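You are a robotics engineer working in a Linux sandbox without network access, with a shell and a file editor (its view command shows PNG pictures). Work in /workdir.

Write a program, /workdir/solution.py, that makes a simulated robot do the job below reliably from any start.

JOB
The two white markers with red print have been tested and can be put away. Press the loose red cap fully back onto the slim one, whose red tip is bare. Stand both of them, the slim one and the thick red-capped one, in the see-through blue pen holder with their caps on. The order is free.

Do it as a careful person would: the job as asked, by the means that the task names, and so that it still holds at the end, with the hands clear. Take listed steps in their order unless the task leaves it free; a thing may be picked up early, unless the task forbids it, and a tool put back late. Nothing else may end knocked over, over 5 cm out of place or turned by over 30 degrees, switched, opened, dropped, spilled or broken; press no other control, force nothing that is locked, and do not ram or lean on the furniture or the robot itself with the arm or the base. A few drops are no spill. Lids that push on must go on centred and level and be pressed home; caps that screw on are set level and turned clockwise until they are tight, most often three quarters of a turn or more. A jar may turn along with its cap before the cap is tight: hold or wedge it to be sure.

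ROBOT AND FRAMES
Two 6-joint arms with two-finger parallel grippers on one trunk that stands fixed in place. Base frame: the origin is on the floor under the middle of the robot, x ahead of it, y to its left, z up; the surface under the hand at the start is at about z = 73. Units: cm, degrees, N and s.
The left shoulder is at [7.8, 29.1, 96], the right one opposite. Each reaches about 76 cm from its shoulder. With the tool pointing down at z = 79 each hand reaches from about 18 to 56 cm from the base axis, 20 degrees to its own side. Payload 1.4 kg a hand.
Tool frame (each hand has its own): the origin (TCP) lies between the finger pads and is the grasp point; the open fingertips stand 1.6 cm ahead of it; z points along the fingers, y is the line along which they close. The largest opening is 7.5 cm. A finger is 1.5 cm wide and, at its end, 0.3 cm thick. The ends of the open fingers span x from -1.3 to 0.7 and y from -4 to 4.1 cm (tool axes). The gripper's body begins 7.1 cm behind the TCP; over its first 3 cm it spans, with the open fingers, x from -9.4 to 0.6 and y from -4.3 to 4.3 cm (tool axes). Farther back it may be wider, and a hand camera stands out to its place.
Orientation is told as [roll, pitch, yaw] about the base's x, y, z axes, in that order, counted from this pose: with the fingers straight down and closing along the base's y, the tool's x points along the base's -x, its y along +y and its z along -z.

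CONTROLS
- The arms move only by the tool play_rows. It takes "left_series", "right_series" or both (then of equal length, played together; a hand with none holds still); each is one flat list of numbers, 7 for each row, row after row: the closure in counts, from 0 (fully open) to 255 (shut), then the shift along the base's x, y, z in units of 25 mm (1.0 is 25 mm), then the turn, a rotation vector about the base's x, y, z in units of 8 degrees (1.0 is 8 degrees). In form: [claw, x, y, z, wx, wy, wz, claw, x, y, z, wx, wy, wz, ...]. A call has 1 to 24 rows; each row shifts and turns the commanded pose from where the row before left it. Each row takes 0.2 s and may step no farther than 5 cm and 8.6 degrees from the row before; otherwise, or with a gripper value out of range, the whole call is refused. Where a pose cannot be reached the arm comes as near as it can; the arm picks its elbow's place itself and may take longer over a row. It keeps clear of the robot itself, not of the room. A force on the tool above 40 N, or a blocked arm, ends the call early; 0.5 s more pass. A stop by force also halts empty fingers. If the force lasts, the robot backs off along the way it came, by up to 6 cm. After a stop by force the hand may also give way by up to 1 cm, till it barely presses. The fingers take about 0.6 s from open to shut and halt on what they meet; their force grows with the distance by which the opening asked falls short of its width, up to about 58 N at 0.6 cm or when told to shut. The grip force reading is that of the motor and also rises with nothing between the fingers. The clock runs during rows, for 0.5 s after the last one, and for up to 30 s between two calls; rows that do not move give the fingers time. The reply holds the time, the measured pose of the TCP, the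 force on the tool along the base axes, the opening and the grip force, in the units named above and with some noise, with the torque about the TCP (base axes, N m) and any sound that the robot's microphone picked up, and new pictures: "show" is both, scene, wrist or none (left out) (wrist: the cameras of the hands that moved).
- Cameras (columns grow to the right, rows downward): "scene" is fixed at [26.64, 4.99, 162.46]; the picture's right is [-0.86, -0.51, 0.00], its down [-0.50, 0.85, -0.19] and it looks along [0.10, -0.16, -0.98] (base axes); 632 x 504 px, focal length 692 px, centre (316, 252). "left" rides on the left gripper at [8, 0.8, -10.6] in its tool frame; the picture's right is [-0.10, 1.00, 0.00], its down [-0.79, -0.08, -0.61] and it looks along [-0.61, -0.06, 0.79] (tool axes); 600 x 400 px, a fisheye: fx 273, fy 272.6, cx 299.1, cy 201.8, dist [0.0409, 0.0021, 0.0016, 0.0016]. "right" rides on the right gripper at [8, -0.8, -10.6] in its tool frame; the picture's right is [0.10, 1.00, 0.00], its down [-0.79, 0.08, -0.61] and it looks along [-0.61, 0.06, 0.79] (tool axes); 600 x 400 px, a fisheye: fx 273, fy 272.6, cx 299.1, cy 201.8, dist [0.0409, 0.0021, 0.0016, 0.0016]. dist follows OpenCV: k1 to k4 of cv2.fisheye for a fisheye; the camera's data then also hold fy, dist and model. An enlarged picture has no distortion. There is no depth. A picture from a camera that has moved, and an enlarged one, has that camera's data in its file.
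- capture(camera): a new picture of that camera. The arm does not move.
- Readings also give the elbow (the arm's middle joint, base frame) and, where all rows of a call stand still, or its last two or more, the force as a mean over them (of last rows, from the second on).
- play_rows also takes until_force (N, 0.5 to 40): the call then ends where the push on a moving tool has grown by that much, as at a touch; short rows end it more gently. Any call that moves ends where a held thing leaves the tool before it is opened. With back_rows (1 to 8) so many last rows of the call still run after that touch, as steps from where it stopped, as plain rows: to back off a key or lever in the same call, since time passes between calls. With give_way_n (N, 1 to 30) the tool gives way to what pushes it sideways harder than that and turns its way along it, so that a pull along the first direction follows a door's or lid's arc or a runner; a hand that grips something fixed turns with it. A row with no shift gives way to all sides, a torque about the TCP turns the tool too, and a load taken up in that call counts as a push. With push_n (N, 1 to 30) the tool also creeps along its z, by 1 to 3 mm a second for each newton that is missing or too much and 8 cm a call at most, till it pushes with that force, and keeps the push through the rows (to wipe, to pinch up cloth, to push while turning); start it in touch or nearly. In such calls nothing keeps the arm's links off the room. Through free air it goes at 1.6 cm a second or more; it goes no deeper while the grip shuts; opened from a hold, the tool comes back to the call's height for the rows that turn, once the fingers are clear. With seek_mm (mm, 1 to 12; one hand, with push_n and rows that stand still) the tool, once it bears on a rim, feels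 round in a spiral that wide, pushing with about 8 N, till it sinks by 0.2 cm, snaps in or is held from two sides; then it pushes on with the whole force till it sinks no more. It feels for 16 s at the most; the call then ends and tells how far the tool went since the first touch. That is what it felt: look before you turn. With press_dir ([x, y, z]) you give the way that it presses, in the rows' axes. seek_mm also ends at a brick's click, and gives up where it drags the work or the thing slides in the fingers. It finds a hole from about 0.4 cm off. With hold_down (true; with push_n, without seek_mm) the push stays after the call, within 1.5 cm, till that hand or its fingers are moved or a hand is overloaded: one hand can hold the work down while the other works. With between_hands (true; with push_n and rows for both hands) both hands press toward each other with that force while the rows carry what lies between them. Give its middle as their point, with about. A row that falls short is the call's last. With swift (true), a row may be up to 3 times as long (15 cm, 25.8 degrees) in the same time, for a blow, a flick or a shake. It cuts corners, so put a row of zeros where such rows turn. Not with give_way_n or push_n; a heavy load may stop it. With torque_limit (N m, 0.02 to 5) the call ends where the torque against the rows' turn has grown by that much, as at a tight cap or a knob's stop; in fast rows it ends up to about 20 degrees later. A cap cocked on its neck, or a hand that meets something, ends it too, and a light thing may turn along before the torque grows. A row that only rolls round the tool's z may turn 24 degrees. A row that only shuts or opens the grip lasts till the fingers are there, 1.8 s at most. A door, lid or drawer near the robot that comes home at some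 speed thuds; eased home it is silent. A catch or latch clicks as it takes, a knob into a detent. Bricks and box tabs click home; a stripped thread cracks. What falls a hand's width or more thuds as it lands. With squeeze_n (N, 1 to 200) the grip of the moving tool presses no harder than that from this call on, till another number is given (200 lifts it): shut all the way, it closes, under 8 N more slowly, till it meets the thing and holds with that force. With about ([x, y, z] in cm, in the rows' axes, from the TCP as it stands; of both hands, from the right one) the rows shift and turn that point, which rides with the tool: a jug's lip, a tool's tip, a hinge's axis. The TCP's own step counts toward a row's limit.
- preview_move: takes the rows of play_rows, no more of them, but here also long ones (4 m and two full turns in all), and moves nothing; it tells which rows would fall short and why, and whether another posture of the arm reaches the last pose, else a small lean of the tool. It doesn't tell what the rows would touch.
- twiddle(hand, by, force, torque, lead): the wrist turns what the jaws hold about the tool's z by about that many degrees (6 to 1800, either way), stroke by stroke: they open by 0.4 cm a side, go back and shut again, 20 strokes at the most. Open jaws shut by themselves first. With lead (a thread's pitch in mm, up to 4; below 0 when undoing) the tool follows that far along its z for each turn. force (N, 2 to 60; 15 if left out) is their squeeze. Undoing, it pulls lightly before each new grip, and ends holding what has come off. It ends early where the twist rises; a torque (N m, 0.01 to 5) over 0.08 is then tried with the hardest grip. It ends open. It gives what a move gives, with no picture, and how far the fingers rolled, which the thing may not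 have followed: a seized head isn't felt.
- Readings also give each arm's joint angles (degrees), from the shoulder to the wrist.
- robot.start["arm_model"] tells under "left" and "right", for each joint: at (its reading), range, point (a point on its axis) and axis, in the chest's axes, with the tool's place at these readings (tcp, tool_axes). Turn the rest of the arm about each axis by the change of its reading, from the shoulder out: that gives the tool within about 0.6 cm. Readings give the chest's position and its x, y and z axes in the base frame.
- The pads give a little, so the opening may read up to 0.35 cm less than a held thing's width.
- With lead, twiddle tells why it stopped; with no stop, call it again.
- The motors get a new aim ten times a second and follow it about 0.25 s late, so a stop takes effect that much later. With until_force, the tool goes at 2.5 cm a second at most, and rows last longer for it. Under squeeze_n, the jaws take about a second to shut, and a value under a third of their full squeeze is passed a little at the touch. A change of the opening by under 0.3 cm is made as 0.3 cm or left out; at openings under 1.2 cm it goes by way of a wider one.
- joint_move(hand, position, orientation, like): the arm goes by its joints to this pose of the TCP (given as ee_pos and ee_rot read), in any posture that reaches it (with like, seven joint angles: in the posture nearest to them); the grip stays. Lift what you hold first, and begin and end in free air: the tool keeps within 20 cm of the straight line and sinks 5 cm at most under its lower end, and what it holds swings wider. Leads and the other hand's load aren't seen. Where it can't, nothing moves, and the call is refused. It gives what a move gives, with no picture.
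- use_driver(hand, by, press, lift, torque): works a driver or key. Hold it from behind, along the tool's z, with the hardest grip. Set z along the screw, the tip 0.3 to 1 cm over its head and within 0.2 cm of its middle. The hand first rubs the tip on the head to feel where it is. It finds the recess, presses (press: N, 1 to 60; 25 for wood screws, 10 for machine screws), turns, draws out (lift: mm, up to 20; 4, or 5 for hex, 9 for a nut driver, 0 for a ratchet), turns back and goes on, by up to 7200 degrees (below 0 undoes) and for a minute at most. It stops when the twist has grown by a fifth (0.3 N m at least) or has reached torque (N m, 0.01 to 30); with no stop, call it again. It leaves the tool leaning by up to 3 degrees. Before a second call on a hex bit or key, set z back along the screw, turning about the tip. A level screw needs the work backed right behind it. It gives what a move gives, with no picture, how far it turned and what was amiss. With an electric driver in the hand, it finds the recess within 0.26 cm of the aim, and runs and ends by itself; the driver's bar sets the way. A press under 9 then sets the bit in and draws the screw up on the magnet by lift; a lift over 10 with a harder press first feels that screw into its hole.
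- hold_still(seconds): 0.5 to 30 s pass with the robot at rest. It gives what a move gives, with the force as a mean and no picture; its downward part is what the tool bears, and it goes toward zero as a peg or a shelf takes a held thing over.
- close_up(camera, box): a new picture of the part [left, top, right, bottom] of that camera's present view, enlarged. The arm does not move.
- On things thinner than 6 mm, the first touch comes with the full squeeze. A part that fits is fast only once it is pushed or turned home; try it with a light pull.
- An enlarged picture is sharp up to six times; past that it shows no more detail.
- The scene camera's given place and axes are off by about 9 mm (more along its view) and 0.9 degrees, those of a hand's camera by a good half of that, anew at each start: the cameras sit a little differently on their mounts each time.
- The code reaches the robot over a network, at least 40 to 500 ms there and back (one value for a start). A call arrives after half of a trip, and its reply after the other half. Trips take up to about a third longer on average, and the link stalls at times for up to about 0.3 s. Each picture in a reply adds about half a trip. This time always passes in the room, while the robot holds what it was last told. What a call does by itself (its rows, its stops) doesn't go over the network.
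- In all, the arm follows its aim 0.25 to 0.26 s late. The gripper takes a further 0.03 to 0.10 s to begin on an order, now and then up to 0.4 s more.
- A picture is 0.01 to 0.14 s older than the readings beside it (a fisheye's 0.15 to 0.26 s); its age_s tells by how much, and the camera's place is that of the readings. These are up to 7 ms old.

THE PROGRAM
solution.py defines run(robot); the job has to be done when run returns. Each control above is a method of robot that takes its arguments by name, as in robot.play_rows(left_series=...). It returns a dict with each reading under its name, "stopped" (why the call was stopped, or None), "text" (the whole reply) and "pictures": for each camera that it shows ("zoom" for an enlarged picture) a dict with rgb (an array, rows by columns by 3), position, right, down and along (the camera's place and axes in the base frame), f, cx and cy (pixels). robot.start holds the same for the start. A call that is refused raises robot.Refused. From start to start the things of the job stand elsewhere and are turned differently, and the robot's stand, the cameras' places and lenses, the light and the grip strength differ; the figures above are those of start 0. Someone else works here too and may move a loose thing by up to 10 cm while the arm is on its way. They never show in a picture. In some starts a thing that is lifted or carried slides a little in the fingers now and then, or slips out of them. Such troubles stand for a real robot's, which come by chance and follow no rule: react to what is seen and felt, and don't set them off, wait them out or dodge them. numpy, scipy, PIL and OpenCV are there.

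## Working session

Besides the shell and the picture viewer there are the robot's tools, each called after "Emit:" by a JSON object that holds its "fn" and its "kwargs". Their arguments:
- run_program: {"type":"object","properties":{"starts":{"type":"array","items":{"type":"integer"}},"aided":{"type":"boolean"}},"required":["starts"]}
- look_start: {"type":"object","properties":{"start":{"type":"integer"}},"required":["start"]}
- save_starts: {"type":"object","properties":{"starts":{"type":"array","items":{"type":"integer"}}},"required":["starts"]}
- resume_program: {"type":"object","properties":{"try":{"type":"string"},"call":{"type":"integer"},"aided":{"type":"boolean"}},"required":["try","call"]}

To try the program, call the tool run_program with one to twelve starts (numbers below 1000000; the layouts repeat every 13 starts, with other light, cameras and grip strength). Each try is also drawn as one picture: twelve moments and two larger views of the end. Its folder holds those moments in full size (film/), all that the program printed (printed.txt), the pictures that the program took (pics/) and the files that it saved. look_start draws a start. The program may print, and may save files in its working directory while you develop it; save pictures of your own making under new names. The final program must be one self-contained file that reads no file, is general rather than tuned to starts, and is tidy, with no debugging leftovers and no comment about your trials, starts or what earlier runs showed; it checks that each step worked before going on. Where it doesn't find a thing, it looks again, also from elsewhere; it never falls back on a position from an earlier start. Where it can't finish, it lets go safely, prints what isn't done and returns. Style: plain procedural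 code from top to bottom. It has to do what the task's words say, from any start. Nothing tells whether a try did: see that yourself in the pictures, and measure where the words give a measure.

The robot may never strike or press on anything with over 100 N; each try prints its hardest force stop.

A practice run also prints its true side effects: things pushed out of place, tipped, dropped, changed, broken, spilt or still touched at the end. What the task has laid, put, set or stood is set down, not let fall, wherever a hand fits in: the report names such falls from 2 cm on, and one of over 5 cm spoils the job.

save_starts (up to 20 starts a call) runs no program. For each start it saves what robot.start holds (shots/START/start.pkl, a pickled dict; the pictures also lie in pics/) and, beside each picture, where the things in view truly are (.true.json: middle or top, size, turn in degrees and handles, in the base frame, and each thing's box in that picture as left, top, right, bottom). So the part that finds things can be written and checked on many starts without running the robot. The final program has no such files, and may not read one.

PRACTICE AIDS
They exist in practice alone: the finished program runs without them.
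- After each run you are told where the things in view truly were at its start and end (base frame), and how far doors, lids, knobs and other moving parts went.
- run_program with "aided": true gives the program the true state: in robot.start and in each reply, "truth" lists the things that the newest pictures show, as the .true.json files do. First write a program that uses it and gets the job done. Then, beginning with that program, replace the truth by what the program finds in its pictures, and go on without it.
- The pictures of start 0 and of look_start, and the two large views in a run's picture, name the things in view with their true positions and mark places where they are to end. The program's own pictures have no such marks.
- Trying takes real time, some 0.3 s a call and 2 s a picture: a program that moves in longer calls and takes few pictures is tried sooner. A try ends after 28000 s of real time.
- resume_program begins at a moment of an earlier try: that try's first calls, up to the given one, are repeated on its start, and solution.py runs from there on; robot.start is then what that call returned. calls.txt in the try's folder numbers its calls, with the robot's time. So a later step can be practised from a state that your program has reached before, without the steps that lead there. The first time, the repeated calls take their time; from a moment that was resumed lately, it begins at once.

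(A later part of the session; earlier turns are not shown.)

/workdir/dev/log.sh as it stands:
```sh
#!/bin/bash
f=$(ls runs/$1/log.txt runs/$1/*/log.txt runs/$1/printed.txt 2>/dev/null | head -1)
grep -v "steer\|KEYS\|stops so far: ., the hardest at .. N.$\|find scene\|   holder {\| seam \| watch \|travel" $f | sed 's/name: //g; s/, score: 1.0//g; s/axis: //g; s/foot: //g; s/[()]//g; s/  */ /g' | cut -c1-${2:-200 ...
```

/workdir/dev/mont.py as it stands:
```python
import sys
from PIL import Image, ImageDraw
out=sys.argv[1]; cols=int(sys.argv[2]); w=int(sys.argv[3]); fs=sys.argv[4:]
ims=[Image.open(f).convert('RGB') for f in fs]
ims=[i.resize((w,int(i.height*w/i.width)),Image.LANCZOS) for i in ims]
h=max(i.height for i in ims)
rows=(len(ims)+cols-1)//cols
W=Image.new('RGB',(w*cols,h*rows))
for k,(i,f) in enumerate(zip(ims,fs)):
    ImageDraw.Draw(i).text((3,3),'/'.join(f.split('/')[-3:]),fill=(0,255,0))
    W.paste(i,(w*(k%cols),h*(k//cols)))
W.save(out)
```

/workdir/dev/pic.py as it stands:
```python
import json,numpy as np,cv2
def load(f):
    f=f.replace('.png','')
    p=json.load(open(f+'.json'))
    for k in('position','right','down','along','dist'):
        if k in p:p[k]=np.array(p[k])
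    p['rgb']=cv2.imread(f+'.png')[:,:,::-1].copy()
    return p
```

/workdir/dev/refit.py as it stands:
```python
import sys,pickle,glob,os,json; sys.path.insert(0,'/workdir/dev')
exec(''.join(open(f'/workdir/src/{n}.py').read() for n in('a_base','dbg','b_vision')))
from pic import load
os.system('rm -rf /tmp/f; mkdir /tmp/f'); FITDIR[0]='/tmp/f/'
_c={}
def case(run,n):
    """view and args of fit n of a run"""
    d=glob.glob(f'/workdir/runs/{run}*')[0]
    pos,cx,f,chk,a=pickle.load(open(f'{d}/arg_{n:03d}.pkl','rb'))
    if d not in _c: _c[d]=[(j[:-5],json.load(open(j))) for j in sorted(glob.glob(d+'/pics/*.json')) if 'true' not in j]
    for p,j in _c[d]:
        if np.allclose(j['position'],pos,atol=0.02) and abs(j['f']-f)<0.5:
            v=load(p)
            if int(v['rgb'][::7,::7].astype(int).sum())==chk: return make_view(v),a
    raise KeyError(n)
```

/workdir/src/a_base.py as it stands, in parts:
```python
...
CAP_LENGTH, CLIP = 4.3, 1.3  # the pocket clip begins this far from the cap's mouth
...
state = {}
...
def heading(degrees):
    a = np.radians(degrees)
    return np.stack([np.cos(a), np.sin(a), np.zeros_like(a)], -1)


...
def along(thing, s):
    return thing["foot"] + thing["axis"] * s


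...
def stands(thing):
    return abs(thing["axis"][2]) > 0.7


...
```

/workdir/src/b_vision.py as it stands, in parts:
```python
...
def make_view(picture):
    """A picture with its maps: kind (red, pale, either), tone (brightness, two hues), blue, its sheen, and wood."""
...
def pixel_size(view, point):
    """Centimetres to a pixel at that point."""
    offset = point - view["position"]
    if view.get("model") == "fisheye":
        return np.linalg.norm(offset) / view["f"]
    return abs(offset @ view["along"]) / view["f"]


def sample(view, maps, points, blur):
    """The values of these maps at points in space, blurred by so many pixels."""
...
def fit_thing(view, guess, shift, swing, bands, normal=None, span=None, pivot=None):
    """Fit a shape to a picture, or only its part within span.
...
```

```bash
cd /workdir && cat > dev/t40.py <<'EOF'
exec(open('/workdir/dev/refit.py').read())
state['reply']={'time':0}
def clip_side(view, cap, h=4.15, r=0.8):
    ring = heading(np.arange(0, 360, 5.0))[None]
    blur = 0.03 / pixel_size(view, cap["foot"])
    top, around = (sample(view, ["tone"], along(cap, s) + radius * ring, blur)[0][0] for s, radius in ((CAP_LENGTH, 0.53), (h, r)))
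    unlike = np.linalg.norm(around - np.median(top, 0), axis=-1)
    contrast = np.minimum(np.roll(unlike, 4), np.roll(unlike, -4)) - unlike
    i=np.argmax(contrast); far=np.abs((np.arange(72)-i+36)%72-36)>5
    return i*5, contrast[i], contrast[far].max()
rows=[];data=[]
for d in sorted(glob.glob('runs/02[1-4]_start*')):
    fs=sorted(glob.glob(d+'/fit_*_cap.jpg'))
    for f in fs[:1]:
        n=int(os.path.basename(f)[4:7])
        try: v,a=case(d[5:],n)
        except Exception as e: print(d,'none'); continue
        cap=fit_thing(v,*a)
        if not stands(cap): print(d,'lying'); continue
        data.append((d,{k:v[k] for k in v if k in('rgb','position','right','down','along','f','cx','cy')},cap))
        print(d,np.round(clip_side(v,cap),2),np.round(clip_side(v,cap,4.0),2),np.round(clip_side(v,cap,3.9,0.78),2),round(cap['score'],2))
        ring=heading(np.arange(0,360,2.0))[None]
        pol=sample(v,['rgb'],along(cap,4.1)+np.linspace(0.4,1.1,36)[:,None,None]*ring,0.5)[0]
        rows.append(np.clip(pol*130/v['level'],0,255))
pickle.dump(data,open('/tmp/caps.pkl','wb'))
while len(rows)%4: rows.append(rows[0]*0)
im=np.concatenate([np.concatenate(rows[i:i+4],1) for i in range(0,len(rows),4)],0).astype(np.uint8)
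cv2.imwrite('/tmp/m.png',cv2.resize(im[:,:,::-1],None,fx=2,fy=2))
EOF
python3 dev/t40.py
```

```text
runs/021_start200 [175.     0.19   0.06] [165.     0.14   0.07] [165.     0.15   0.14] 0.87
runs/021_start202 [105.     0.03   0.03] [10.    0.06  0.03] [175.     0.33   0.06] 0.91
runs/021_start203 [165.     0.16   0.11] [165.     0.14   0.12] [165.     0.14   0.12] 0.86
runs/021_start204 [130.     0.03   0.03] [135.     0.03   0.03] [185.     0.09   0.02] 0.91
runs/021_start205 [140.     0.02   0.02] [180.     0.11   0.03] [180.     0.69   0.04] 0.91
runs/021_start206 [175.     0.62   0.05] [175.     0.61   0.05] [180.     0.67   0.05] 0.77
runs/021_start207 [175.     0.72   0.04] [175.     0.47   0.04] [180.    0.5   0.1] 0.88
runs/021_start208 [170.     0.24   0.04] [165.     0.22   0.05] [165.     0.22   0.17] 0.89
runs/021_start209 [135.     0.28   0.22] [135.     0.29   0.1 ] [135.    0.3   0.1] 0.84
runs/021_start210 [180.     0.8    0.07] [180.     0.77   0.08] [180.     0.9    0.06] 0.95
runs/021_start211 [175.     0.29   0.08] [190.     0.27   0.08] [180.     0.49   0.08] 0.85
runs/022_start300 [180.     1.02   0.04] [180.     1.04   0.04] [180.     0.94   0.04] 0.93
runs/022_start301 [210.     0.01   0.01] [95.    0.01  0.01] [185.     0.12   0.01] 0.93
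runs/022_start302 [185.     1.11   0.05] [185.     1.16   0.04] [185.     1.11   0.04] 0.94
runs/022_start303 [175.     0.62   0.06] [175.     0.97   0.06] [175.     1.11   0.06] 0.92
runs/022_start304 [180.     0.2    0.09] [180.     0.12   0.09] [180.     0.22   0.08] 0.94
runs/022_start306 [175.     0.5    0.04] [180.     1.22   0.04] [180.     1.14   0.03] 0.91
runs/022_start307 [265.     0.04   0.04] [185.     0.06   0.04] [185.     0.3    0.03] 0.95
runs/022_start308 [185.     0.87   0.06] [180.     0.86   0.06] [185.     0.76   0.06] 0.95
runs/023_start300 [180.     1.03   0.04] [180.     1.05   0.04] [180.     0.95   0.04] 0.93
runs/023_start301 [95.    0.01  0.01] [95.    0.01  0.01] [185.     0.12   0.01] 0.93
runs/023_start302 [185.     1.11   0.05] [185.     1.16   0.04] [185.     1.12   0.04] 0.94
runs/023_start303 [175.     0.85   0.06] [175.     1.11   0.06] [175.     1.05   0.06] 0.92
runs/023_start304 [180.     0.21   0.09] [180.     0.12   0.09] [180.     0.22   0.08] 0.94
runs/023_start306 [25.    0.05  0.03] [175.     0.32   0.05] [180.     1.15   0.04] 0.91
runs/023_start307 [265.     0.04   0.04] [185.     0.05   0.04] [185.     0.27   0.03] 0.95
runs/023_start308 [185.     0.88   0.06] [180.     0.87   0.06] [185.     0.76   0.06] 0.95
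runs/024_start400 [165.     0.16   0.09] [165.     0.21   0.07] [165.     0.2    0.11] 0.9
runs/024_start401 [45.    0.05  0.04] [45.    0.04  0.03] [170.     0.12   0.04] 0.91
runs/024_start402 [190.     0.52   0.15] [190.     0.69   0.16] [185.     0.72   0.19] 0.85
runs/024_start403 [180.     0.81   0.05] [180.     0.77   0.05] [180.     0.53   0.05] 0.94
runs/024_start404 [125.     0.12   0.08] [125.     0.12   0.06] [345.     0.16   0.1 ] 0.93
runs/024_start405 [145.     0.37   0.29] [145.     0.35   0.09] [140.    0.3   0.1] 0.84
runs/024_start406 [185.     0.08   0.06] [15.    0.06  0.04] [185.     0.1    0.08] 0.95
runs/024_start407 [180.     0.76   0.1 ] [180.     0.72   0.12] [180.     0.85   0.09] 0.94
runs/024_start408 [180.     0.92   0.05] [180.     1.11   0.04] [180.     1.13   0.04] 0.93
runs/024_start410 [180.     1.08   0.05] [180.     1.12   0.04] [180.     1.     0.03] 0.92
runs/024_start411 [170.     0.16   0.05] [170.     0.6    0.05] [175.     1.14   0.06] 0.89
runs/024_start412 [185.     0.14   0.04] [190.     0.22   0.07] [190.     0.39   0.05] 0.85
```

View /tmp/m.png

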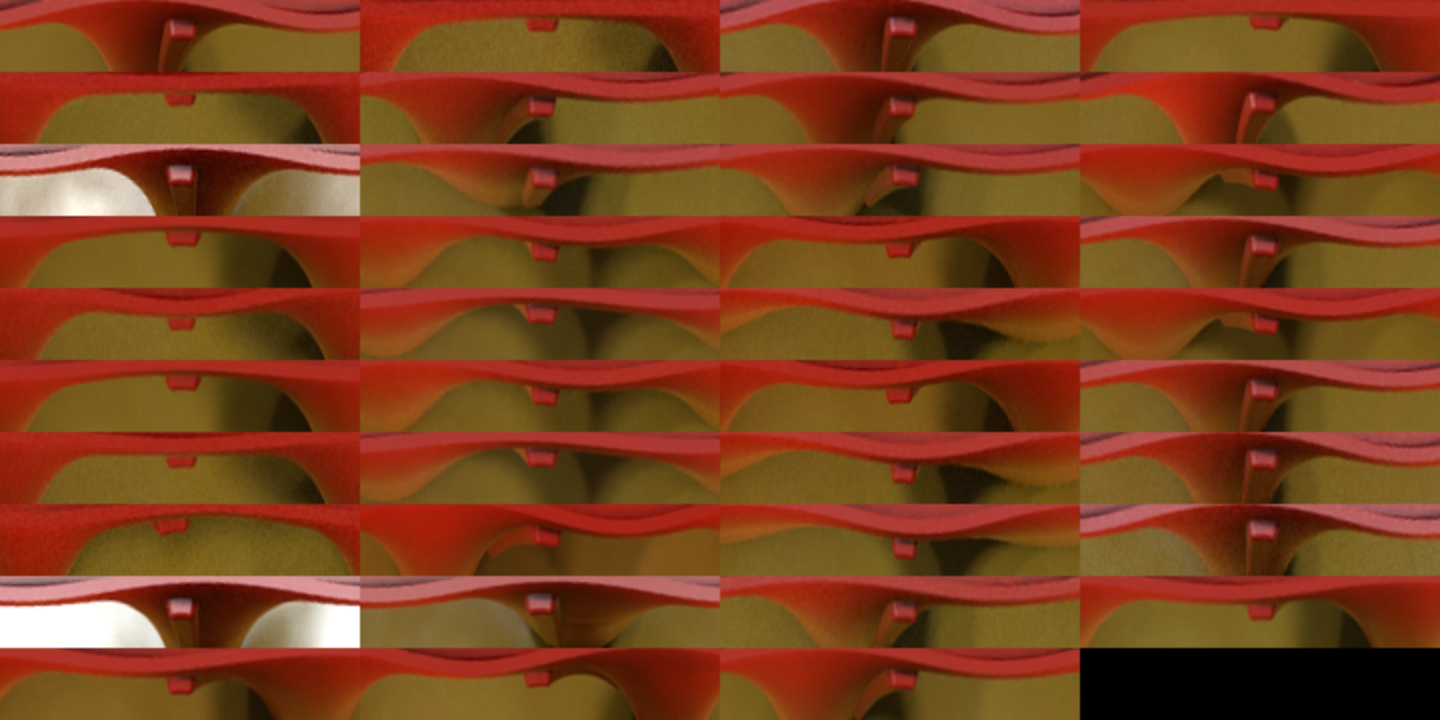

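```bash
cd /workdir && cat > dev/t41.py <<'EOF'
exec(open('/workdir/dev/refit.py').read())
data=[(d,make_view(v),c) for d,v,c in pickle.load(open('/tmp/caps.pkl','rb'))]
def clip_side(view, cap, h, r0, r1, k):
    ring = heading(np.arange(0, 360, 4.0))
    tones = sample(view, ["tone"], along(cap, h) + np.linspace(r0, r1, 7)[:, None, None] * ring, 0.02 / pixel_size(view, cap["foot"]))[0]
    steps = [np.linalg.norm(tones - np.roll(tones, shift, 1), axis=-1) for shift in (-k, k)]
    contrast = np.minimum(*steps).mean(0)
    i=np.argmax(contrast); far=np.abs((np.arange(90)-i+45)%90-45)>6
    return i*4, contrast[i], contrast[far].max()
for h in (3.5,3.7,3.9):
  for r0,r1 in ((0.68,0.88),(0.72,0.84),(0.7,0.8)):
    for k in (3,4):
        o=np.array([clip_side(v,c,h,r0,r1,k) for d,v,c in data])
        ok=np.abs(o[:,0]-180)<14
        print(h,r0,r1,k,'wrong',[data[i][0][-12:] for i in np.where(~ok)[0]],'min ratio',np.sort(o[ok,1]/o[ok,2])[:4],'min',o[ok,1].min().round(2), 'sd', o[ok,0].std().round(1))
EOF
python3 dev/t41.py
```

```text
3.5 0.68 0.88 3 wrong ['021_start202', '021_start205', '021_start206', '021_start207', '021_start209', '021_start211', '022_start300', '022_start304', '022_start306', '022_start307', '023_start300', '023_start304', '023_start306', '023_start307', '024_start400', '024_start402', '024_start404', '024_start405', '024_start406', '024_start407', '024_start412'] min ratio [1.   1.17 1.17 1.18] min 0.27 sd 9.2
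3.5 0.68 0.88 4 wrong ['021_start200', '021_start203', '021_start209', '022_start304', '022_start306', '023_start304', '024_start400', '024_start402', '024_start404', '024_start405', '024_start407'] min ratio [1.34 1.38 1.39 1.41] min 0.33 sd 4.6
3.5 0.72 0.84 3 wrong ['021_start200', '021_start202', '021_start203', '021_start205', '021_start206', '021_start207', '021_start209', '021_start211', '022_start300', '022_start304', '022_start306', '022_start307', '023_start300', '023_start304', '023_start306', '023_start307', '023_start308', '024_start400', '024_start402', '024_start403', '024_start404', '024_start405', '024_start406', '024_start407', '024_start408', '024_start412'] min ratio [1.   1.19 1.2  1.25] min 0.29 sd 9.2
3.5 0.72 0.84 4 wrong ['021_start200', '021_start203', '021_start207', '021_start209', '022_start304', '022_start306', '023_start304', '023_start306', '024_start400', '024_start404', '024_start405', '024_start406', '024_start407'] min ratio [1.01 1.55 1.68 1.74] min 0.39 sd 5.7
3.5 0.7 0.8 3 wrong ['021_start200', '021_start202', '021_start203', '021_start205', '021_start206', '021_start207', '021_start209', '021_start211', '022_start300', '022_start304', '022_start306', '022_start307', '022_start308', '023_start300', '023_start304', '023_start306', '023_start307', '023_start308', '024_start400', '024_start402', '024_start403', '024_start404', '024_start405', '024_start406', '024_start407', '024_start412'] min ratio [1.11 1.12 1.24 1.3 ] min 0.38 sd 9.0
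3.5 0.7 0.8 4 wrong ['021_start200', '021_start203', '021_start205', '021_start207', '021_start208', '021_start209', '022_start304', '022_start306', '023_start304', '023_start306', '024_start400', '024_start403', '024_start404', '024_start405', '024_start406'] min ratio [1.28 1.41 1.51 1.52] min 0.46 sd 4.9
3.7 0.68 0.88 3 wrong ['021_start202', '021_start204', '021_start205', '021_start206', '021_start207', '021_start209', '021_start211', '022_start300', '022_start301', '022_start304', '023_start300', '023_start301', '023_start304', '024_start400', '024_start401', '024_start402', '024_start405', '024_start406', '024_start407', '024_start412'] min ratio [1.   1.02 1.03 1.05] min 0.26 sd 6.6
3.7 0.68 0.88 4 wrong ['021_start203', '021_start209', '022_start304', '023_start304', '024_start400', '024_start404', '024_start405', '024_start407'] min ratio [1.04 1.25 1.31 1.36] min 0.29 sd 4.8
3.7 0.72 0.84 3 wrong ['021_start202', '021_start203', '021_start204', '021_start206', '021_start207', '021_start209', '021_start211', '022_start300', '022_start301', '022_start302', '022_start304', '022_start306', '022_start308', '023_start301', '023_start302', '023_start304', '023_start308', '024_start401', '024_start402', '024_start404', '024_start405', '024_start406', '024_start407', '024_start412'] min ratio [1.05 1.06 1.09 1.11] min 0.26 sd 7.7
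3.7 0.72 0.84 4 wrong ['021_start203', '021_start209', '022_start304', '023_start304', '024_start400', '024_start404', '024_start405', '024_start406', '024_start407'] min ratio [1.   1.05 1.09 1.22] min 0.3 sd 5.5
3.7 0.7 0.8 3 wrong ['021_start203', '021_start206', '021_start207', '021_start209', '021_start211', '022_start300', '022_start301', '022_start306', '022_start307', '022_start308', '023_start301', '023_start306', '023_start307', '023_start308', '024_start400', '024_start401', '024_start402', '024_start403', '024_start404', '024_start405', '024_start406', '024_start407', '024_start410', '024_start412'] min ratio [1.01 1.03 1.03 1.08] min 0.35 sd 9.9
3.7 0.7 0.8 4 wrong ['021_start200', '021_start203', '021_start208', '021_start209', '022_start304', '022_start306', '023_start304', '024_start400', '024_start404', '024_start405', '024_start406'] min ratio [1.12 1.3  1.57 1.59] min 0.32 sd 4.3
3.9 0.68 0.88 3 wrong ['021_start202', '021_start204', '021_start205', '021_start206', '021_start207', '021_start208', '021_start209', '021_start210', '021_start211', '022_start301', '022_start302', '022_start303', '022_start304', '022_start306', '023_start301', '023_start302', '023_start304', '023_start306', '024_start400', '024_start401', '024_start406', '024_start407'] min ratio [1.01 1.04 1.08 1.1 ] min 0.26 sd 9.7
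3.9 0.68 0.88 4 wrong ['021_start200', '021_start203', '021_start204', '021_start208', '022_start301', '022_start304', '023_start301', '023_start304', '024_start400', '024_start401', '024_start407'] min ratio [1.03 1.04 1.05 1.19] min 0.27 sd 3.8
3.9 0.72 0.84 3 wrong ['021_start202', '021_start204', '021_start205', '021_start206', '021_start207', '021_start209', '021_start210', '021_start211', '022_start301', '022_start302', '022_start304', '022_start308', '023_start301', '023_start302', '023_start304', '023_start308', '024_start400', '024_start401', '024_start402', '024_start405', '024_start406', '024_start407', '024_start412'] min ratio [1.02 1.03 1.08 1.09] min 0.24 sd 8.5
3.9 0.72 0.84 4 wrong ['021_start200', '021_start203', '021_start204', '021_start208', '021_start209', '022_start301', '022_start304', '023_start301', '023_start304', '024_start400', '024_start401', '024_start404', '024_start405', '024_start406', '024_start407'] min ratio [1.06 1.32 1.34 1.42] min 0.32 sd 3.1
3.9 0.7 0.8 3 wrong ['021_start200', '021_start202', '021_start203', '021_start204', '021_start206', '021_start207', '021_start208', '021_start209', '021_start210', '021_start211', '022_start301', '022_start308', '023_start301', '023_start302', '023_start308', '024_start401', '024_start402', '024_start403', '024_start406', '024_start407'] min ratio [1.01 1.03 1.03 1.05] min 0.26 sd 10.8
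3.9 0.7 0.8 4 wrong ['021_start200', '021_start203', '021_start204', '021_start208', '022_start301', '023_start301', '024_start400', '024_start401', '024_start404', '024_start406'] min ratio [1.04 1.17 1.34 1.46] min 0.39 sd 2.9
```

```bash
cd /workdir && cat > dev/t41.py <<'EOF'
exec(open('/workdir/dev/refit.py').read())
data=[(d,make_view(v),c) for d,v,c in pickle.load(open('/tmp/caps.pkl','rb'))]
def clip_side(view, cap, h, r0, r1, k, w):
    ring = heading(np.arange(0, 360, 4.0))
    rgb = sample(view, ["rgb"], along(cap, h) + np.linspace(r0, r1, 7)[:, None, None] * ring, 0.03 / pixel_size(view, cap["foot"]))[0]
    red = np.maximum(rgb[...,0]-w*rgb[...,1],0)/view['level']
    contrast = np.maximum(red-np.maximum(np.roll(red,k,1),np.roll(red,-k,1)),0).mean(0)
    i=np.argmax(contrast); far=np.abs((np.arange(90)-i+45)%90-45)>6
    return i*4, contrast[i], contrast[far].max()
for h in (3.7,3.9):
  for r0,r1 in ((0.68,0.88),(0.72,0.84)):
    for k in (4,5):
     for w in (0.6,1.0):
        o=np.array([clip_side(v,c,h,r0,r1,k,w) for d,v,c in data])
        ok=np.abs(o[:,0]-180)<14
        print(h,r0,r1,k,w,'wrong',[(data[i][0][-12:],int(o[i,0])) for i in np.where(~ok)[0]],'min ratio',np.sort(o[ok,1]/o[ok,2])[:4],'min',o[ok,1].min().round(2), 'sd', o[ok,0].std().round(1))
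EOF
python3 dev/t41.py
```

```text
3.7 0.68 0.88 4 0.6 wrong [] min ratio [1.22 1.47 1.49 1.99] min 0.05 sd 6.1
3.7 0.68 0.88 4 1.0 wrong [('023_start304', 164)] min ratio [1.06 1.27 1.72 2.33] min 0.04 sd 6.0
3.7 0.68 0.88 5 0.6 wrong [('021_start200', 164), ('024_start404', 120)] min ratio [1.05 1.07 1.65 1.67] min 0.08 sd 4.5
3.7 0.68 0.88 5 1.0 wrong [('021_start200', 164), ('021_start203', 116), ('024_start404', 124)] min ratio [1.37 1.63 1.9  2.54] min 0.07 sd 4.5
3.7 0.72 0.84 4 0.6 wrong [('024_start404', 116)] min ratio [1.15 1.38 1.4  1.94] min 0.03 sd 5.8
3.7 0.72 0.84 4 1.0 wrong [('021_start209', 144), ('024_start405', 20)] min ratio [1.05 1.88 1.92 1.94] min 0.05 sd 6.2
3.7 0.72 0.84 5 0.6 wrong [('021_start203', 108), ('021_start209', 16), ('022_start304', 104), ('023_start304', 104), ('024_start404', 116)] min ratio [1.06 1.23 2.04 2.35] min 0.05 sd 4.9
3.7 0.72 0.84 5 1.0 wrong [('021_start203', 112), ('021_start209', 144), ('024_start404', 120)] min ratio [1.12 1.14 1.27 1.6 ] min 0.06 sd 4.9
3.9 0.68 0.88 4 0.6 wrong [('021_start200', 164), ('024_start404', 120)] min ratio [1.41 1.45 1.53 1.73] min 0.07 sd 4.5
3.9 0.68 0.88 4 1.0 wrong [('021_start200', 164), ('024_start404', 124)] min ratio [1.66 1.85 1.9  2.06] min 0.05 sd 4.6
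3.9 0.68 0.88 5 0.6 wrong [('021_start203', 112), ('024_start404', 120)] min ratio [1.04 1.27 1.35 2.25] min 0.09 sd 3.7
3.9 0.68 0.88 5 1.0 wrong [('021_start203', 116), ('021_start208', 164)] min ratio [1.18 1.57 1.79 2.15] min 0.07 sd 2.4
3.9 0.72 0.84 4 0.6 wrong [('024_start404', 116)] min ratio [1.09 1.1  1.52 1.85] min 0.06 sd 5.4
3.9 0.72 0.84 4 1.0 wrong [('024_start404', 120)] min ratio [1.32 1.39 1.44 1.8 ] min 0.05 sd 5.4
3.9 0.72 0.84 5 0.6 wrong [('021_start200', 100), ('021_start203', 108), ('024_start400', 104), ('024_start404', 120)] min ratio [1.42 1.56 1.58 1.88] min 0.08 sd 4.3
3.9 0.72 0.84 5 1.0 wrong [('021_start200', 104), ('021_start203', 112), ('024_start400', 108), ('024_start404', 124)] min ratio [1.25 1.96 2.35 2.36] min 0.1 sd 3.8
```

```bash
cd /workdir && cat > dev/t41.py <<'EOF'
exec(open('/workdir/dev/refit.py').read())
data=[(d,make_view(v),c) for d,v,c in pickle.load(open('/tmp/caps.pkl','rb'))]
def clip_side(view, cap, h, r0, r1, k, w):
    ring = heading(np.arange(0, 360, 3.0))
    rgb = sample(view, ["rgb"], along(cap, h) + np.linspace(r0, r1, 9)[:, None, None] * ring, 0.02 / pixel_size(view, cap["foot"]))[0]
    red = (rgb[...,0]-w*rgb[...,1])/view['level']
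    rise = np.roll(red,-1,1)-np.roll(red,1,1)
    contrast = np.maximum(np.minimum(np.roll(rise,k,1),-np.roll(rise,-k,1)),0).mean(0)
    i=np.argmax(contrast); far=np.abs((np.arange(120)-i+60)%120-60)>8
    return i*3, contrast[i], contrast[far].max()
for h in (3.7,3.9):
  for r0,r1 in ((0.68,0.88),(0.65,0.95)):
    for k in (3,4,5):
     for w in (0.6,1.0):
        o=np.array([clip_side(v,c,h,r0,r1,k,w) for d,v,c in data])
        ok=np.abs(o[:,0]-180)<14
        print(h,r0,r1,k,w,'wrong',[(data[i][0][-12:],int(o[i,0])) for i in np.where(~ok)[0]],'min ratio',np.sort(o[ok,1]/o[ok,2])[:4],'min',o[ok,1].min().round(2), 'sd', o[ok,0].std().round(1))
EOF
python3 dev/t41.py
```

```text
3.7 0.68 0.88 3 0.6 wrong [('021_start203', 108), ('021_start209', 117), ('022_start304', 105), ('023_start304', 105), ('024_start400', 105), ('024_start404', 117)] min ratio [1.02 1.14 1.74 1.77] min 0.01 sd 5.1
3.7 0.68 0.88 3 1.0 wrong [('021_start200', 198), ('021_start203', 111), ('021_start209', 57), ('022_start304', 195), ('023_start304', 195), ('024_start400', 336), ('024_start404', 117), ('024_start405', 147), ('024_start406', 165)] min ratio [1.29 1.6  1.69 1.78] min 0.02 sd 4.7
3.7 0.68 0.88 4 0.6 wrong [('021_start200', 105), ('021_start203', 105), ('021_start208', 99), ('024_start400', 108), ('024_start404', 114)] min ratio [2.42 2.46 3.04 4.19] min 0.05 sd 4.5
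3.7 0.68 0.88 4 1.0 wrong [('021_start200', 105), ('021_start203', 108), ('024_start400', 111), ('024_start404', 126)] min ratio [1.04 1.81 2.44 2.44] min 0.02 sd 4.3
3.7 0.68 0.88 5 0.6 wrong [('021_start200', 102), ('021_start203', 105), ('024_start400', 111)] min ratio [1.06 1.14 1.28 1.39] min 0.02 sd 4.3
3.7 0.68 0.88 5 1.0 wrong [('021_start203', 114), ('024_start400', 111), ('024_start404', 123)] min ratio [1.05 1.67 2.46 2.93] min 0.03 sd 4.4
3.7 0.65 0.95 3 0.6 wrong [('021_start200', 105), ('021_start203', 111), ('022_start304', 105), ('023_start304', 105), ('024_start400', 105), ('024_start404', 117), ('024_start405', 24)] min ratio [1.02 1.43 1.49 1.53] min 0.01 sd 4.4
3.7 0.65 0.95 3 1.0 wrong [('021_start200', 108), ('021_start203', 117), ('021_start209', 69), ('022_start304', 195), ('023_start304', 195), ('024_start400', 336), ('024_start404', 36), ('024_start405', 147), ('024_start406', 165)] min ratio [1.02 1.35 1.5  1.54] min 0.01 sd 4.4
3.7 0.65 0.95 4 0.6 wrong [('021_start200', 108), ('021_start203', 114), ('024_start400', 111), ('024_start404', 126)] min ratio [1.02 3.15 3.25 3.36] min 0.02 sd 4.7
3.7 0.65 0.95 4 1.0 wrong [('021_start200', 105), ('021_start203', 120), ('024_start404', 126)] min ratio [1.   1.54 1.57 2.48] min 0.02 sd 4.5
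3.7 0.65 0.95 5 0.6 wrong [('021_start203', 117), ('022_start303', 0), ('023_start303', 3)] min ratio [1.2  1.28 2.11 2.16] min 0.03 sd 4.3
3.7 0.65 0.95 5 1.0 wrong [('021_start203', 117)] min ratio [1.54 1.75 1.81 2.07] min 0.03 sd 4.5
3.9 0.68 0.88 3 0.6 wrong [('021_start203', 108), ('021_start204', 9), ('021_start209', 120), ('023_start304', 99), ('024_start400', 108), ('024_start404', 120)] min ratio [1.02 1.25 1.26 1.53] min 0.01 sd 4.8
3.9 0.68 0.88 3 1.0 wrong [('021_start200', 198), ('021_start203', 336), ('021_start209', 141), ('022_start304', 195), ('023_start304', 195), ('024_start400', 111), ('024_start404', 120), ('024_start405', 150), ('024_start406', 165)] min ratio [1.07 1.22 1.58 1.63] min 0.02 sd 3.9
3.9 0.68 0.88 4 0.6 wrong [('021_start203', 108), ('021_start208', 99), ('024_start404', 117)] min ratio [1.45 1.52 2.89 2.9 ] min 0.04 sd 3.3
3.9 0.68 0.88 4 1.0 wrong [('021_start203', 108)] min ratio [1.   1.27 1.48 1.65] min 0.03 sd 3.3
3.9 0.68 0.88 5 0.6 wrong [] min ratio [2.47 2.68 2.97 3.02] min 0.06 sd 3.1
3.9 0.68 0.88 5 1.0 wrong [] min ratio [2.39 2.54 2.6  2.74] min 0.07 sd 3.3
3.9 0.65 0.95 3 0.6 wrong [('021_start200', 108), ('021_start203', 111), ('021_start204', 9), ('021_start209', 66), ('022_start304', 108), ('023_start304', 108), ('024_start400', 108), ('024_start404', 120), ('024_start405', 24)] min ratio [1.02 1.11 1.18 1.37] min 0.01 sd 3.9
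3.9 0.65 0.95 3 1.0 wrong [('021_start200', 111), ('021_start203', 114), ('021_start209', 141), ('021_start211', 153), ('022_start304', 108), ('023_start304', 195), ('024_start400', 108), ('024_start404', 120), ('024_start405', 150), ('024_start406', 165), ('024_start412', 147)] min ratio [1.21 1.39 1.49 1.58] min 0.01 sd 3.9
3.9 0.65 0.95 4 0.6 wrong [] min ratio [1.15 1.34 1.85 1.97] min 0.02 sd 3.2
3.9 0.65 0.95 4 1.0 wrong [('021_start203', 117)] min ratio [1.47 1.49 1.5  1.71] min 0.03 sd 3.5
3.9 0.65 0.95 5 0.6 wrong [] min ratio [1.96 2.13 2.72 2.75] min 0.04 sd 3.2
3.9 0.65 0.95 5 1.0 wrong [] min ratio [2.5  2.71 3.1  3.41] min 0.06 sd 3.3
```

```bash
cd /workdir && ls runs/024_start403/fit_* | head -16 | tr '\n' ' '; python3 dev/mont.py /tmp/m.png 3 500 runs/024_start403/pics/005_zoom.png runs/024_start410/pics/005_zoom.png runs/024_start403/pics/010_zoom.png runs/024_start403/pics/012_zoom.png $(ls runs/024_start410/pics/03[0-9]_*.png | head -2)
```

```text
runs/024_start403/fit_001_holder.jpg runs/024_start403/fit_002_thick.jpg runs/024_start403/fit_003_bare.jpg runs/024_start403/fit_004_cap.jpg runs/024_start403/fit_005_thick.jpg runs/024_start403/fit_006_thick.jpg runs/024_start403/fit_007_holder.jpg runs/024_start403/fit_008_thick.jpg runs/024_start403/fit_009_bare.jpg runs/024_start403/fit_010_cap.jpg runs/024_start403/fit_011_thick.jpg runs/024_start403/fit_012_thick.jpg runs/024_start403/fit_013_holder.jpg runs/024_start403/fit_014_thick.jpg runs/024_start403/fit_015_bare.jpg runs/024_start403/fit_016_cap.jpg 
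```

View /tmp/m.png

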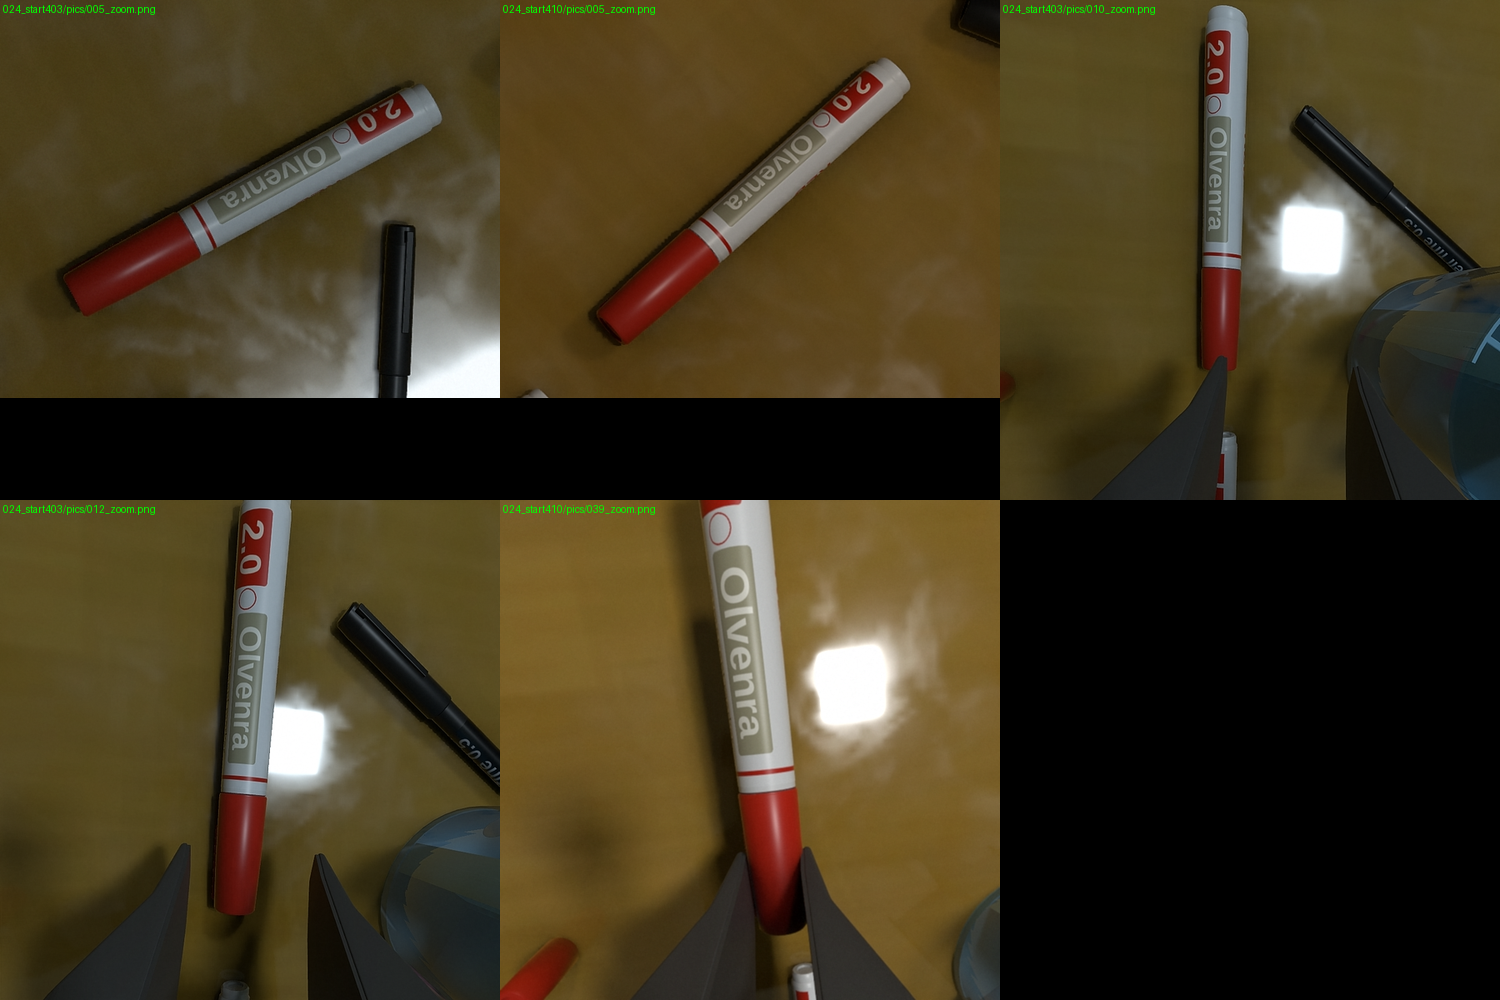

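```bash
cd /workdir && dev/log.sh 024_start402 230 | awk -F'[|\\]]' '$2>=100 && $2<=126' | head -50; ls runs/024_start402/fit_* | wc -l
```

```text
[152|100] grip left {cap, [0.65, 0.01, 3.37], [-0.37, -0. , -0.93], score: 0.91} -> {cap, [0.68, 0.02, 3.43], [-0.37, -0. , -0.93], score: 0.88} gap 1.26
[152|101] nib for left bare mid [31.11 4.85 78.58] axis [-0.01 0.02 1. ] score 0.93 for right bare mid [31.01 8.01 78.79] axis [-0. -0.01 1. ] score 0.61
[156|103] sight right bare mid [31.03 8.07 78.78] axis [-0. -0.01 1. ] score 0.72 cap mid [31.22 7.86 89.24] axis [0.07 0.04 1. ] score 0.67
[156|104] sight left bare mid [30.97 4.88 78.54] axis [-0. 0.03 1. ] score 0.88 cap mid [31.16 4.88 89.37] axis [-0.01 0.01 1. ] score 0.87
[156|104] offset [ 0.15 -0.36 -0.03] resid [-0. 0.01 -0. -0.01] tilts [ 4.97 -1.15] lean [ 4.57 1.92 -0. ]
[156|104] thread halt 0 mouth 14.88 miss [ 0.15 -0.36 -0. ] 0.39 lean 4.95 way [-0. -0.01 1. ]
[156|104] TRUTH slim [31.6, 7.1, 79.4] y-48 t2; cap [32.2, 6.7, 89.8] y72 t4
[161|108] sight right bare mid [31. 8.07 78.81] axis [ 0. -0.01 1. ] score 0.73 cap mid [31.08 7.82 88.43] axis [-0. -0.01 1. ] score 0.66
[161|109] sight left bare mid [30.91 4.81 78.56] axis [0. 0.04 1. ] score 0.87 cap mid [30.91 5.14 88.38] axis [-0.09 -0.03 1. ] score 0.86
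[161|109] offset [ 0. -0.03 -0.16] resid [-0. 0.01 -0. -0.01] tilts [-0.23 0.44] lean [-0.4 0.23 0. ]
[161|109] thread halt 0 mouth 13.74 miss [ 0.01 -0.03 -0. ] 0.03 lean 0.46 way [-0.04 0.01 1. ]
[161|109] TRUTH slim [31.6, 7.1, 79.4] y-48 t2; cap [31.9, 7.0, 88.8] y71 t2
[168|114] sight right bare mid [31. 8.07 78.81] axis [ 0. -0.01 1. ] score 0.46 cap mid [31.11 7.93 86.73] axis [ 0. -0.01 1. ] score 0.51
[168|115] sight left bare mid [30.84 4.9 78.56] axis [-0. 0.04 1. ] score 0.57 cap mid [30.97 5.17 86.84] axis [-0.09 -0.03 1. ] score 0.85
[168|115] offset [ 0.09 -0.06 -0.02] resid [-0. 0.01 -0. -0.01] tilts [ 0.12 -0.14] lean [ 0.17 -0.05 0. ]
[168|115] thread halt 1 mouth 12.16 miss [ 0.09 -0.06 -0. ] 0.11 lean 0.17 way [-0.01 -0.01 1. ]
[168|115] TRUTH slim [31.6, 7.1, 79.4] y-48 t2; cap [31.9, 7.0, 87.3] y72 t2
[176|121] sight right bare mid [31.09 8.19 78.87] axis [ 0. -0.01 1. ] score 0.28 cap mid [31.15 7.91 85.35] axis [-0. -0.01 1. ] score 0.49
[176|122] sight left bare mid [30.79 4.95 78.56] axis [-0. 0.04 1. ] score 0.49 cap mid [31.22 5.4 85.77] axis [-0.09 -0.02 1. ] score 0.85
[180|123] TRUTH slim [31.6, 7.1, 79.4] y-48 t2; cap [31.9, 7.0, 85.9] y72 t2
[184|124] FAILED cap_marker 
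232
```

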